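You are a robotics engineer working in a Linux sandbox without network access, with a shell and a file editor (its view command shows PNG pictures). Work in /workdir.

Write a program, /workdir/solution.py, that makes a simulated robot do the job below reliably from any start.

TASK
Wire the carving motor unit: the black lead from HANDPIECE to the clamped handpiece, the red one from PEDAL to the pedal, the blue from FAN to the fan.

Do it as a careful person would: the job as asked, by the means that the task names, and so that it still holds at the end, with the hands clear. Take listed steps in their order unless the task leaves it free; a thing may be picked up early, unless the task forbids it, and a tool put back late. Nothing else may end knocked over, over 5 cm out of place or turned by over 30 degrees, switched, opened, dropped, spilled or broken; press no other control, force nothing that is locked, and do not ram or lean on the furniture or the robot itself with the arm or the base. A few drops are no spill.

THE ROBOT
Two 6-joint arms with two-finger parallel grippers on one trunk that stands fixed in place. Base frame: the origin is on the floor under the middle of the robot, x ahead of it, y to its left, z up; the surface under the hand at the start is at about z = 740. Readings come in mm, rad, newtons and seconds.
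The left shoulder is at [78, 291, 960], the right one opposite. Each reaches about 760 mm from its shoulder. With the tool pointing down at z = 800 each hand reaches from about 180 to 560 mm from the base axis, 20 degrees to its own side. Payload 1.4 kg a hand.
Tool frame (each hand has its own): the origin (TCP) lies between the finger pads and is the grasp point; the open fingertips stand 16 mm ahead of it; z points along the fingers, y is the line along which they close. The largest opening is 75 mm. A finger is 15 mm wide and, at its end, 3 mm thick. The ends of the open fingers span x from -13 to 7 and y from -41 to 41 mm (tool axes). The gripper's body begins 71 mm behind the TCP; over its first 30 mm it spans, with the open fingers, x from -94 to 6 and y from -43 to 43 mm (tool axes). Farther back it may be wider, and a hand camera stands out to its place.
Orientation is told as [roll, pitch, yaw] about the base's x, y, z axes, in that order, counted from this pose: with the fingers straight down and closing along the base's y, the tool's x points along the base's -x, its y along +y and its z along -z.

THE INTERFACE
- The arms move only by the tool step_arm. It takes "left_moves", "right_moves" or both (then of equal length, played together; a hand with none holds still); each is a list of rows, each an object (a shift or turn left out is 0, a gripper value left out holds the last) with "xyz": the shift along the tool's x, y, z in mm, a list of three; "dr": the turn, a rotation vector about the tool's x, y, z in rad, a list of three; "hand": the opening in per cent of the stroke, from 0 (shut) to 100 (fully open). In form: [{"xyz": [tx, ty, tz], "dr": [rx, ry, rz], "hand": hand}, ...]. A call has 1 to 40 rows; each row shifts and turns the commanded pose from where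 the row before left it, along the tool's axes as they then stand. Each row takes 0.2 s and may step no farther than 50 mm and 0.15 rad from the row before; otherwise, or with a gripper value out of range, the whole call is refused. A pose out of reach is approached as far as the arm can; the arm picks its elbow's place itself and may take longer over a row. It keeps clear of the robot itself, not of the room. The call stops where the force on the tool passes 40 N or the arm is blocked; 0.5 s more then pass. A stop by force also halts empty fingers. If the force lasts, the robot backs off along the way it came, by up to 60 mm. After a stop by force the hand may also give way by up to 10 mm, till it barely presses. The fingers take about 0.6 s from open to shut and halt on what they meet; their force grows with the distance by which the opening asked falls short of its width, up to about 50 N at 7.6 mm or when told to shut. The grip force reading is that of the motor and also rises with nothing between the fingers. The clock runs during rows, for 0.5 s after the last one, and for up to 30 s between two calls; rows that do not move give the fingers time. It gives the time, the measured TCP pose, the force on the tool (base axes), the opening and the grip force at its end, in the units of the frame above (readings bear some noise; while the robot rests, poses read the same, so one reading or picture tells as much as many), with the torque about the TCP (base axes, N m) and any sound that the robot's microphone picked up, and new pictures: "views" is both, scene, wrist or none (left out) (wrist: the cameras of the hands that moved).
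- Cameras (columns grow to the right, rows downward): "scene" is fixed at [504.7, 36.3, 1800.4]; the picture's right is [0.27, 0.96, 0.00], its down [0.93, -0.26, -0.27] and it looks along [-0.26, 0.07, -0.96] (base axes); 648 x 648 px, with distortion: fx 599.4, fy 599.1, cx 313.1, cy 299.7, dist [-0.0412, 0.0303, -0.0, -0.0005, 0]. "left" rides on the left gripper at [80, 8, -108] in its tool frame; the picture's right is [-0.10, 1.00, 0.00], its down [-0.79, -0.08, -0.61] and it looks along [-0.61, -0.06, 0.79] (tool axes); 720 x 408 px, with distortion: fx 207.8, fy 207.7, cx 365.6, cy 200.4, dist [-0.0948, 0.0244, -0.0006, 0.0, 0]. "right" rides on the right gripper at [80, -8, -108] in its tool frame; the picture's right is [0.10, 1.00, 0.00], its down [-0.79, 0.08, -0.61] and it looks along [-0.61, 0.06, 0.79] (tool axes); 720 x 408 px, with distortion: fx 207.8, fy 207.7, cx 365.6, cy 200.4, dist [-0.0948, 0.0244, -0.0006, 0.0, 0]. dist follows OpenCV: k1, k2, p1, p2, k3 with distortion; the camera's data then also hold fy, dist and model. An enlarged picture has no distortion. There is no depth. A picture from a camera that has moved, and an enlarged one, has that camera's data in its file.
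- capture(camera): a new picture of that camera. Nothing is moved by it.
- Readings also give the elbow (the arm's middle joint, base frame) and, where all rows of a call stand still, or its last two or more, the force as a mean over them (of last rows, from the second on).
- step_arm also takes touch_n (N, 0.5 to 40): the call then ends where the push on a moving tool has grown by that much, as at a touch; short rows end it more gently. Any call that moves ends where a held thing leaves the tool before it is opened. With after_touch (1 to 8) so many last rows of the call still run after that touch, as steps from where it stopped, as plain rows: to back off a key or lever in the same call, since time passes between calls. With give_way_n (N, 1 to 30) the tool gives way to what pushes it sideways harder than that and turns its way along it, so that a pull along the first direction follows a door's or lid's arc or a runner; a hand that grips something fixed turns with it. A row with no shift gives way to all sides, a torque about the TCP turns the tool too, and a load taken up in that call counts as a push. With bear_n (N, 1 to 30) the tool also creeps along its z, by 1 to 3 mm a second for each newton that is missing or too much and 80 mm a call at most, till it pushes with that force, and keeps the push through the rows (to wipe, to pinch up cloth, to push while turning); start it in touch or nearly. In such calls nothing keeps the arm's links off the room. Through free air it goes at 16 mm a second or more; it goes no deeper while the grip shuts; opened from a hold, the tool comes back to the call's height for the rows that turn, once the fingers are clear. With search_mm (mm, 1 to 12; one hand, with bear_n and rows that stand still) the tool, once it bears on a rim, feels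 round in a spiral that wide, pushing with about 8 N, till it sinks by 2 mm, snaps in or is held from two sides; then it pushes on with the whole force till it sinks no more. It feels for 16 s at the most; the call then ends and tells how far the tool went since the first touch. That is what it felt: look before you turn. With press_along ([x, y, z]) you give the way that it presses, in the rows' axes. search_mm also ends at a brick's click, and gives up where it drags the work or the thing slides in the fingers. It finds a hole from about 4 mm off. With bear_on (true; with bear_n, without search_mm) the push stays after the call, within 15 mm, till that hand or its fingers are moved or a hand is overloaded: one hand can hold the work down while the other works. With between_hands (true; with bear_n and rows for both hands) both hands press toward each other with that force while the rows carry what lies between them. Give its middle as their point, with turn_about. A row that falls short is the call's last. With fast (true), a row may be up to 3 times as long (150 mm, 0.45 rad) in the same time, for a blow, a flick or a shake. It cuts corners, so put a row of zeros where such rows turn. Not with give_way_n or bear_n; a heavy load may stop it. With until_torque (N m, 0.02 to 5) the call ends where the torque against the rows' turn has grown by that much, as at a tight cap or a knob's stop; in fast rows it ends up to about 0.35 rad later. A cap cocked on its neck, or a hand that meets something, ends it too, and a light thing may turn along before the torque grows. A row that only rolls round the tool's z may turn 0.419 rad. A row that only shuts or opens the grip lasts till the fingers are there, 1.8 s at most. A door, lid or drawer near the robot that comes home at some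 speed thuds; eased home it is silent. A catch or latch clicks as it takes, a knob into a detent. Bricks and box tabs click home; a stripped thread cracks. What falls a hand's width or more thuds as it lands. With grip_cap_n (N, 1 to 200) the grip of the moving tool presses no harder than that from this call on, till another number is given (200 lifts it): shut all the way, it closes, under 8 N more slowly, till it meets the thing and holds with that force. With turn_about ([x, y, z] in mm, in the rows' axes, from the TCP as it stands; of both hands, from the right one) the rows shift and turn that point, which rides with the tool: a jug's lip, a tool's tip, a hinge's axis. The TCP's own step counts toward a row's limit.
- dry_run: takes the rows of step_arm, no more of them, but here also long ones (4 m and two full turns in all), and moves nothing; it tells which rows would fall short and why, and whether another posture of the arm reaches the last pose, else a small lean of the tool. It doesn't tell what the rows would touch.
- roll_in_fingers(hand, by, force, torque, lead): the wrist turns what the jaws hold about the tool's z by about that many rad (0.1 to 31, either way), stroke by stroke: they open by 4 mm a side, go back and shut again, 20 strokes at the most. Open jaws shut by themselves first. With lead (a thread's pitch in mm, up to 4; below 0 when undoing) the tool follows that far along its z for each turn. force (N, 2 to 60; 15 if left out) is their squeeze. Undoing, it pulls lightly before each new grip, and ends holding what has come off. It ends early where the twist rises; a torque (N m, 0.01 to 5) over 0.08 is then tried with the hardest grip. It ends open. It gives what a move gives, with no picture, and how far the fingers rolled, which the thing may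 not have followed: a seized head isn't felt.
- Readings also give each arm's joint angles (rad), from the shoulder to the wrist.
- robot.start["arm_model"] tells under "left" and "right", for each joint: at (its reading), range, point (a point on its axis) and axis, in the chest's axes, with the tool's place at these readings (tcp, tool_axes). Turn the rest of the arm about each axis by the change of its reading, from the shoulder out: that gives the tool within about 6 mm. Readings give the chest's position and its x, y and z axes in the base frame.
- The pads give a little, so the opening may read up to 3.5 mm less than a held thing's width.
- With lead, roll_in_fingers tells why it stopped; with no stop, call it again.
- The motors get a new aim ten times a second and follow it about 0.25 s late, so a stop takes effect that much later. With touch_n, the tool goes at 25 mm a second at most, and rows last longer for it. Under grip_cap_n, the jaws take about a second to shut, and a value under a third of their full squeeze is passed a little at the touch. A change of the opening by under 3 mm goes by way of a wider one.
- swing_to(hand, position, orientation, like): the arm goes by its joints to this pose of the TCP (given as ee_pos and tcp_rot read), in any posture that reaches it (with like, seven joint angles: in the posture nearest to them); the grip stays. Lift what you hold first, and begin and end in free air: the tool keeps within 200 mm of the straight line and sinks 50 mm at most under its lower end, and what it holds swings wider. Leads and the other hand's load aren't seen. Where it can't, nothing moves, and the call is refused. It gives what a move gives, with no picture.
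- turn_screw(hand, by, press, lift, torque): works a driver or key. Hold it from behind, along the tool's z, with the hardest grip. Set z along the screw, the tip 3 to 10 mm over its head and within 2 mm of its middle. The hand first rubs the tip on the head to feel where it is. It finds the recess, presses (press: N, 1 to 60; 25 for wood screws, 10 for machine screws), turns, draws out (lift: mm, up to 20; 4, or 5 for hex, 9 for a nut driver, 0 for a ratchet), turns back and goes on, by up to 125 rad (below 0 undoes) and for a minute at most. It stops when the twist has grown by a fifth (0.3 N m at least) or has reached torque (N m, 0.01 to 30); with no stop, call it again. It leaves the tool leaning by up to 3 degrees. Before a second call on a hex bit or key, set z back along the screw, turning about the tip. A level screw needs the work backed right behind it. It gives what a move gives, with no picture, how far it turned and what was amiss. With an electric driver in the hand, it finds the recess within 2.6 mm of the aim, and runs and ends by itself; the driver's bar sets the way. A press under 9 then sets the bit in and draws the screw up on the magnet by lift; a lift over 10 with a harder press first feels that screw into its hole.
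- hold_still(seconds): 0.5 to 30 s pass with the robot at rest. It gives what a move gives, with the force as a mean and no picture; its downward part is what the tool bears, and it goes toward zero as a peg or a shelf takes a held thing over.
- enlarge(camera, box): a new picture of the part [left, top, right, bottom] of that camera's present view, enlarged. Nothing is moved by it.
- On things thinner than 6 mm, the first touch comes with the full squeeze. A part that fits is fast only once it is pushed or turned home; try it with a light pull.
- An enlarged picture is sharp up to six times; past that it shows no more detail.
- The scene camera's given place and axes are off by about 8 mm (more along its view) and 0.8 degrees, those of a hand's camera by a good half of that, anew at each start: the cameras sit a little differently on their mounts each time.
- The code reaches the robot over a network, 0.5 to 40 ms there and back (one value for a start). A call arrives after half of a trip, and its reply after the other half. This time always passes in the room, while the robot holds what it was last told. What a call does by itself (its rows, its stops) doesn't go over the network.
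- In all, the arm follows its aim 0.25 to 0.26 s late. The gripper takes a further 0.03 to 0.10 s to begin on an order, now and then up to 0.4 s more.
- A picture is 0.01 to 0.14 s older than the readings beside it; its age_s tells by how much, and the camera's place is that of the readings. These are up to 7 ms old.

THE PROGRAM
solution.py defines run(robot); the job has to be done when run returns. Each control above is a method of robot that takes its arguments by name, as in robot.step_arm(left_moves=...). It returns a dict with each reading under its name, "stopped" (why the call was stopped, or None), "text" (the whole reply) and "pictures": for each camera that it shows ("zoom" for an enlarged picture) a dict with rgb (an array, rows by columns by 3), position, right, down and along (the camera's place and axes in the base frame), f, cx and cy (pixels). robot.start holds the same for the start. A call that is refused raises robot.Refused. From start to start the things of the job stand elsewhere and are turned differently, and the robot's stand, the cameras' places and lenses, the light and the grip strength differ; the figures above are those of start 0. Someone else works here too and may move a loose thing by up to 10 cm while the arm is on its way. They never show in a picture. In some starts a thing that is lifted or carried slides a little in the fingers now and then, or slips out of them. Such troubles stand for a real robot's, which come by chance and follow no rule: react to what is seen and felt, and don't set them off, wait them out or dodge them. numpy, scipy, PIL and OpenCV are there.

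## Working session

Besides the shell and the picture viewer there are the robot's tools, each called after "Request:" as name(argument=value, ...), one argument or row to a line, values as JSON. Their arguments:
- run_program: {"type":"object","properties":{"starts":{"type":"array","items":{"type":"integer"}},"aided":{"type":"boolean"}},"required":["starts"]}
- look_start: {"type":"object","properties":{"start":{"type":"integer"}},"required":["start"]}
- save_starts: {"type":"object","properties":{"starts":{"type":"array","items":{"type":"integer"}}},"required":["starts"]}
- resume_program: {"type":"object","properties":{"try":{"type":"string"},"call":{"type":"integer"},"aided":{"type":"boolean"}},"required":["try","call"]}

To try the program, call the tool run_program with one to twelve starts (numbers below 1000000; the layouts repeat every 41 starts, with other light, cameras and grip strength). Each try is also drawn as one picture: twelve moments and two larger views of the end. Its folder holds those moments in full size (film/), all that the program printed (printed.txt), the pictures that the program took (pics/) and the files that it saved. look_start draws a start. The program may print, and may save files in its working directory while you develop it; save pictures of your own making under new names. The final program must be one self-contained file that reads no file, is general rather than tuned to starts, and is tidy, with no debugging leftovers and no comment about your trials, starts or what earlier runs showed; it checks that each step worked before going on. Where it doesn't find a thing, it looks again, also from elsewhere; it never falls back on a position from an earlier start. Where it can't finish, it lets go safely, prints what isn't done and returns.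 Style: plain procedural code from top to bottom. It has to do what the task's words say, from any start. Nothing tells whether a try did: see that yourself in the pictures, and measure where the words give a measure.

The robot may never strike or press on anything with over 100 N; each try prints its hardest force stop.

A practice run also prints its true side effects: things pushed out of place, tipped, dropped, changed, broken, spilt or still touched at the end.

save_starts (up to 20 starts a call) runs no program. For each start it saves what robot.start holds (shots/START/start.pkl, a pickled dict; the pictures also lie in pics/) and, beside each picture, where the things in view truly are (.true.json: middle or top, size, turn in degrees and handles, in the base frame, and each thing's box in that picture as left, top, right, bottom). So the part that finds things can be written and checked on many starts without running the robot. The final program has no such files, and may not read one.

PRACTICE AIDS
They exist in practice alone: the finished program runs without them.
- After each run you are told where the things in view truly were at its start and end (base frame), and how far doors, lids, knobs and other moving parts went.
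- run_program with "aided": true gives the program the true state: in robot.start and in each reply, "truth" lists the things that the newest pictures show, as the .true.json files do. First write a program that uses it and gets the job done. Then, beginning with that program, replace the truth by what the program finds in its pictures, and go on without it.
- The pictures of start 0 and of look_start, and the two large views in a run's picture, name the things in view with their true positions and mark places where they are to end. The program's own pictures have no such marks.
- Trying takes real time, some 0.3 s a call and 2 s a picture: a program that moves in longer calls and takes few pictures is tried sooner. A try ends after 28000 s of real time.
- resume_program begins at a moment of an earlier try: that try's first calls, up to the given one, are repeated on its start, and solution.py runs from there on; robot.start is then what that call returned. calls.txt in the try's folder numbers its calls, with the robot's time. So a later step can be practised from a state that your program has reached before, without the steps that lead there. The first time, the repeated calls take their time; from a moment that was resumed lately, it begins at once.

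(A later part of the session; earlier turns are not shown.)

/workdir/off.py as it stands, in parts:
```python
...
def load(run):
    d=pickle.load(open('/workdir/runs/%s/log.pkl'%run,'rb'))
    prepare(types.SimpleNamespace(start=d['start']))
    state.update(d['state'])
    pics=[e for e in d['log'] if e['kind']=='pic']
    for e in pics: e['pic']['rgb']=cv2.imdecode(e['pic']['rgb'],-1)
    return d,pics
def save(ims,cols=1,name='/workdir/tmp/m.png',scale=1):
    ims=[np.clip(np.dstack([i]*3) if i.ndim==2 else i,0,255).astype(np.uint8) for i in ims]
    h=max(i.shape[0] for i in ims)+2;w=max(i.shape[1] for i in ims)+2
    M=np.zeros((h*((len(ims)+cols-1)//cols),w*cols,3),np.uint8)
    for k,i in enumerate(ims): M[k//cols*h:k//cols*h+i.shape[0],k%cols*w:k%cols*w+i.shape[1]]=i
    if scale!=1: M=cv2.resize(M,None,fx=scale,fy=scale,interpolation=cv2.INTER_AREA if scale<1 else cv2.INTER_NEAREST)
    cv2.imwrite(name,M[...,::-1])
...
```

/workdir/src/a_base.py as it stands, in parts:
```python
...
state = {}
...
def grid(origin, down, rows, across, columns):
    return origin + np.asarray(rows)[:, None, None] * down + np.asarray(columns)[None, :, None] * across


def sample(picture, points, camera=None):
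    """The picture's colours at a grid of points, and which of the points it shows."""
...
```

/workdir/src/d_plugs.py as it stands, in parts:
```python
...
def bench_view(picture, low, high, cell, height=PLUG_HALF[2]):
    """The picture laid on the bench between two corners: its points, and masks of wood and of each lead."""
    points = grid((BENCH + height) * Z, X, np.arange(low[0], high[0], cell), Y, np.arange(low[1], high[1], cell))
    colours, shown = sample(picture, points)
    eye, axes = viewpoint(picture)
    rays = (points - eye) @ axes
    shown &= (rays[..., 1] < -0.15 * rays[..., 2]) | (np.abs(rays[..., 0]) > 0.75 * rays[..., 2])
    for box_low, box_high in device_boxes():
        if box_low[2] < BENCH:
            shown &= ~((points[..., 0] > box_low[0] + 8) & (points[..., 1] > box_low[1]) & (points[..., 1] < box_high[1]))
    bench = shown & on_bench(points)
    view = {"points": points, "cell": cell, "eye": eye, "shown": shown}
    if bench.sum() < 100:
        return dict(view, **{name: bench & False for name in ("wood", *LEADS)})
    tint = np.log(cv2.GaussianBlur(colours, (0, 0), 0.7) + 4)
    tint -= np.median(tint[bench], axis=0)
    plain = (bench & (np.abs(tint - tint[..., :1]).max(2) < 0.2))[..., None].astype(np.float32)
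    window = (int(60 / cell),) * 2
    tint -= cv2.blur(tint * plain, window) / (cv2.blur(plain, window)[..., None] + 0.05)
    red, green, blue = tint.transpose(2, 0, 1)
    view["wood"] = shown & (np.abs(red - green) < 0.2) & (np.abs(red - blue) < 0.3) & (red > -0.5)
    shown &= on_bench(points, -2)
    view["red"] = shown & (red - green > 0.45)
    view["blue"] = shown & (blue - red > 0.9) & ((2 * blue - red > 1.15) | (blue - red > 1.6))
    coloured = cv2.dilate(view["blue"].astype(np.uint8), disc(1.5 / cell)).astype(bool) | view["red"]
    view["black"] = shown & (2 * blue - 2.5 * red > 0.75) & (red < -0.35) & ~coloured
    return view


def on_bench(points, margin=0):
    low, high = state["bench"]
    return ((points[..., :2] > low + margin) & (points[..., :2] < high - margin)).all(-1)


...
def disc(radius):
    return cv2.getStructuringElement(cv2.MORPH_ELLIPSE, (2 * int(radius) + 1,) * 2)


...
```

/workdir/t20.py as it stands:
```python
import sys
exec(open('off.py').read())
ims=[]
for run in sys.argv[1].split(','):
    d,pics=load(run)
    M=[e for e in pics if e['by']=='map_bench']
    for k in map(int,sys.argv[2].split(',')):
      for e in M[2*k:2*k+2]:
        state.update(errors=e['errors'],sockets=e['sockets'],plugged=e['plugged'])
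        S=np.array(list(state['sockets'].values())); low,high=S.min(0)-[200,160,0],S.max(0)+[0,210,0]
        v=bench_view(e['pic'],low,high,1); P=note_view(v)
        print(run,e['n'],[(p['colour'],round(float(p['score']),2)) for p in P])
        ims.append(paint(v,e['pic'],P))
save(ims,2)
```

View /workdir/tmp/a.png

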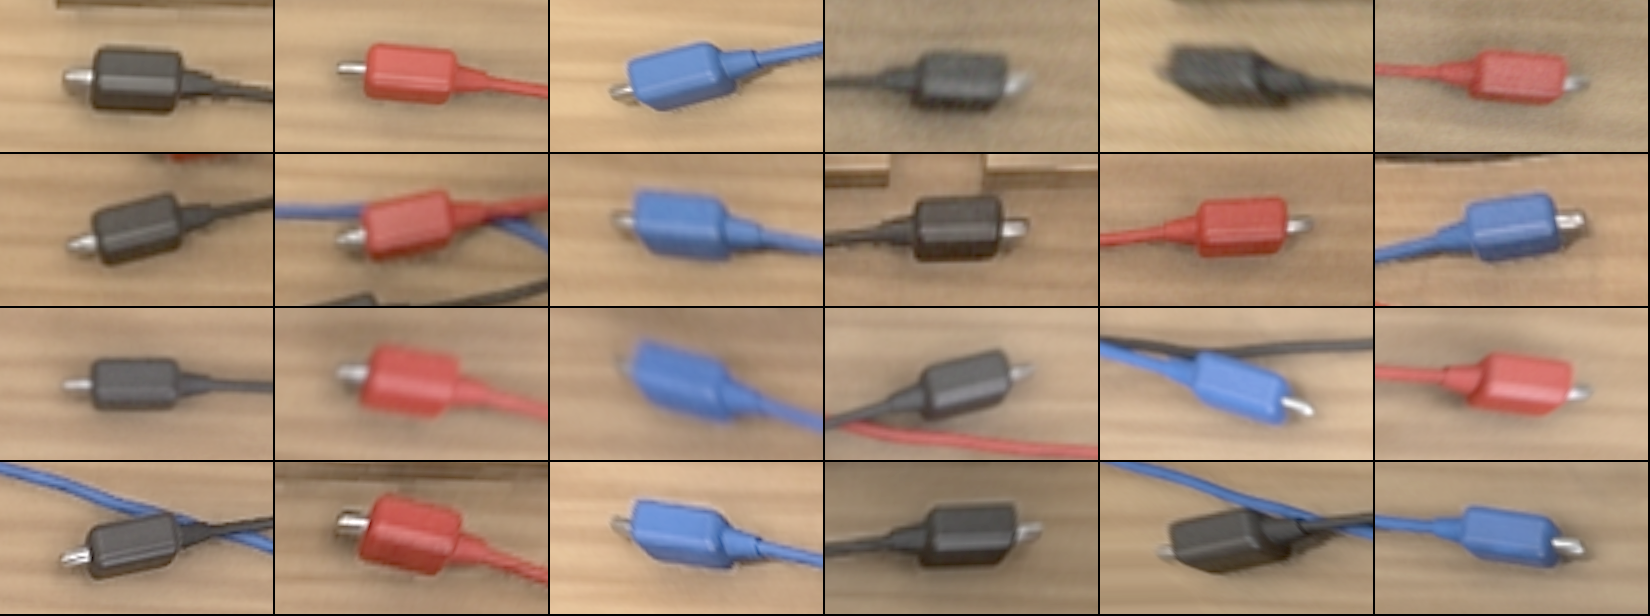

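```bash
cd /workdir && python - <<'P'
s=open('src/d_plugs.py').read()
a=s.index('    tint = np.log(cv2.GaussianBlur'); b=s.index('def on_bench')
s=s[:a]+'''    tint = (cv2.GaussianBlur(colours, (0, 0), 0.7) + 2) / np.median(colours[bench] + 2, axis=0)
    view["wood"] = shown & (np.abs(np.log(tint / tint[..., :1])) < [1, 0.15, 0.25]).all(2) & (tint[..., 0] > 0.5)
    weight = (view["wood"] & bench)[..., None].astype(np.float32)
    window = (int(50 / cell),) * 2
    red, green, blue = (tint * (cv2.blur(weight, window)[..., None] + 0.02) / (cv2.blur(tint * weight, window) + 0.02)).transpose(2, 0, 1)
    shown &= on_bench(points, -2)
    view["red"] = shown & (green < 0.75) & (red > 1.3 * green)
    view["blue"] = shown & (red < 0.75) & (blue - red > 0.45)
    bluish = cv2.dilate(view["blue"].astype(np.uint8), disc(2 / cell)).astype(bool)
    view["black"] = shown & (red < 0.62) & (blue > 1.08 * red) & ~bluish & ~view["red"]
    return view


'''+s[b:]
open('src/d_plugs.py','w').write(s)
P
python t20.py 012_start8,012_start17,012_start0 5; python - <<'P'
exec(open('/workdir/off.py').read())
d,pics=load('011_start5'); print([(e['n'],e['by']) for e in pics][-10:])
P
```

```text
012_start8 121 [('red', 0.88), ('blue', 0.81), ('blue', 0.81)]
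012_start8 124 [('black', 0.63), ('red', 0.9), ('red', 0.85), ('blue', 0.8)]
012_start17 152 [('red', 0.87), ('blue', 0.9), ('blue', 0.85)]
012_start17 155 [('red', 0.88), ('red', 0.79)]
012_start0 151 [('red', 0.88), ('blue', 0.83)]
012_start0 154 [('black', 0.77), ('red', 0.93), ('red', 0.89)]
[(28, 'note_edges'), (29, 'run'), (31, 'note_edges'), (32, 'run'), (34, 'note_edges'), (36, 'note_edges'), (38, 'note_edges'), (39, 'run'), (42, 'note_edges'), (43, 'run')]
```

View /workdir/tmp/m.png

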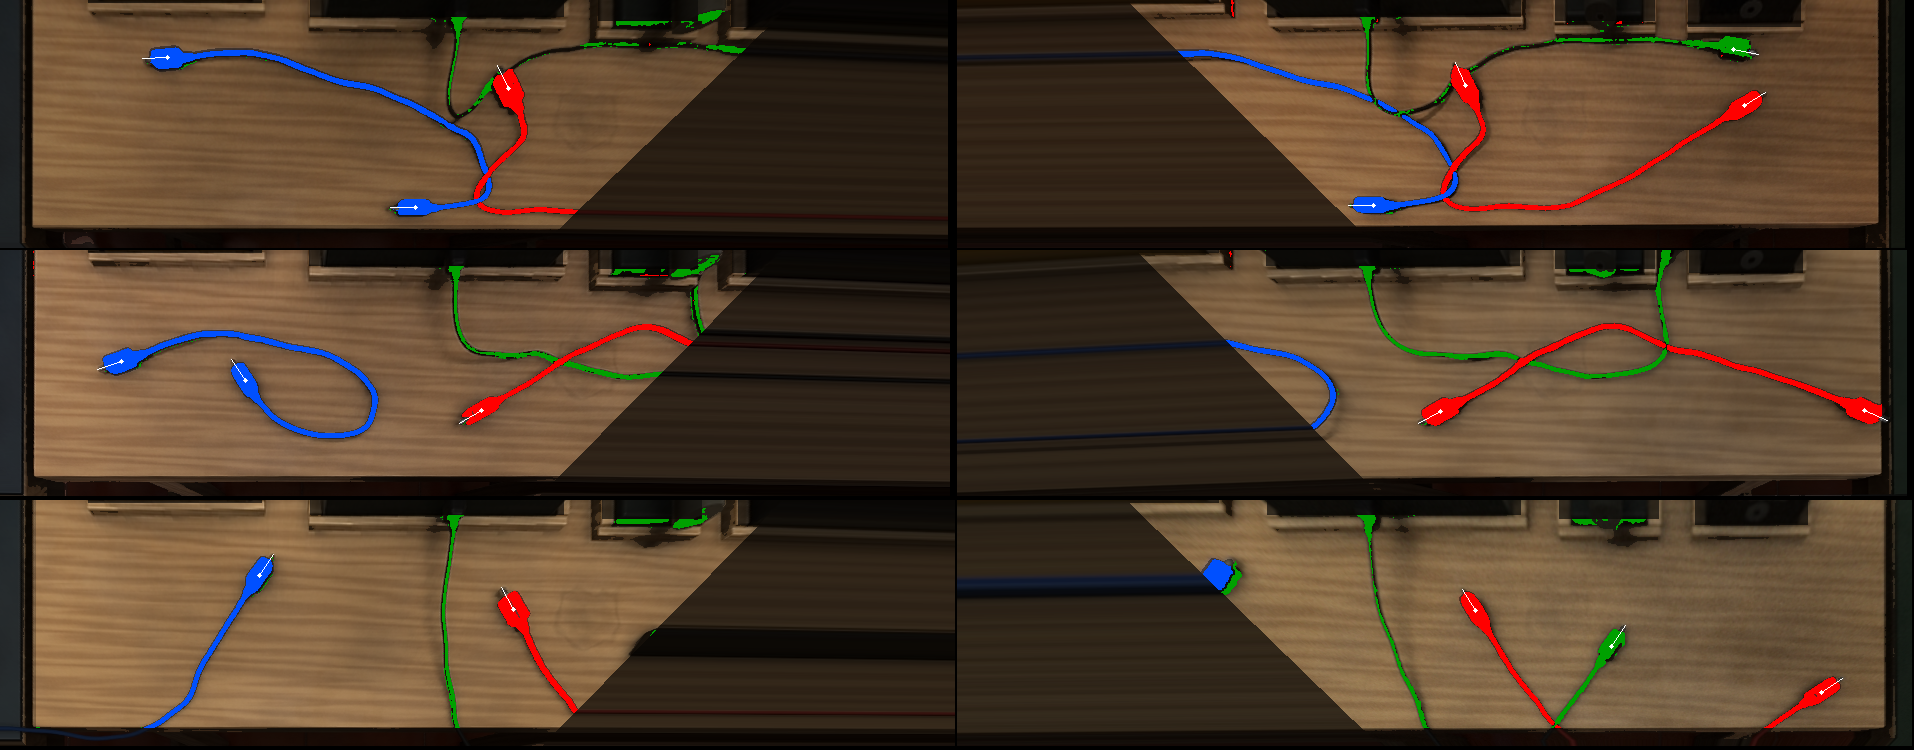

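```bash
cd /workdir && cat > t22.py <<'P'
exec(open('off.py').read())
ims=[]
for run,n in [('012_start8',121),('012_start8',124),('012_start17',152),('012_start0',154)]:
    d,pics=load(run); e=[e for e in pics if e['n']==n][0]
    state.update(errors=e['errors'],sockets=e['sockets'],plugged=e['plugged'])
    h=state['sockets']['HANDPIECE']
    g=grid(np.r_[h[:2],747.5],-X,np.arange(-10,130,.6),-Y,np.arange(-60,400,.6))
    c,sh=sample(e['pic'],g); c=cv2.GaussianBlur(c,(0,0),1)+2
    t=c/np.median(c[sh],0)
    ims+= [cv2.applyColorMap((np.clip(t[...,0],0,1)*255).astype(np.uint8),cv2.COLORMAP_JET)[...,::-1], cv2.applyColorMap((np.clip(t[...,2]/t[...,0]-.6,0,1)*255).astype(np.uint8),cv2.COLORMAP_JET)[...,::-1]]
save(ims,2)
P
python t22.py
```

```text
(no output)
```

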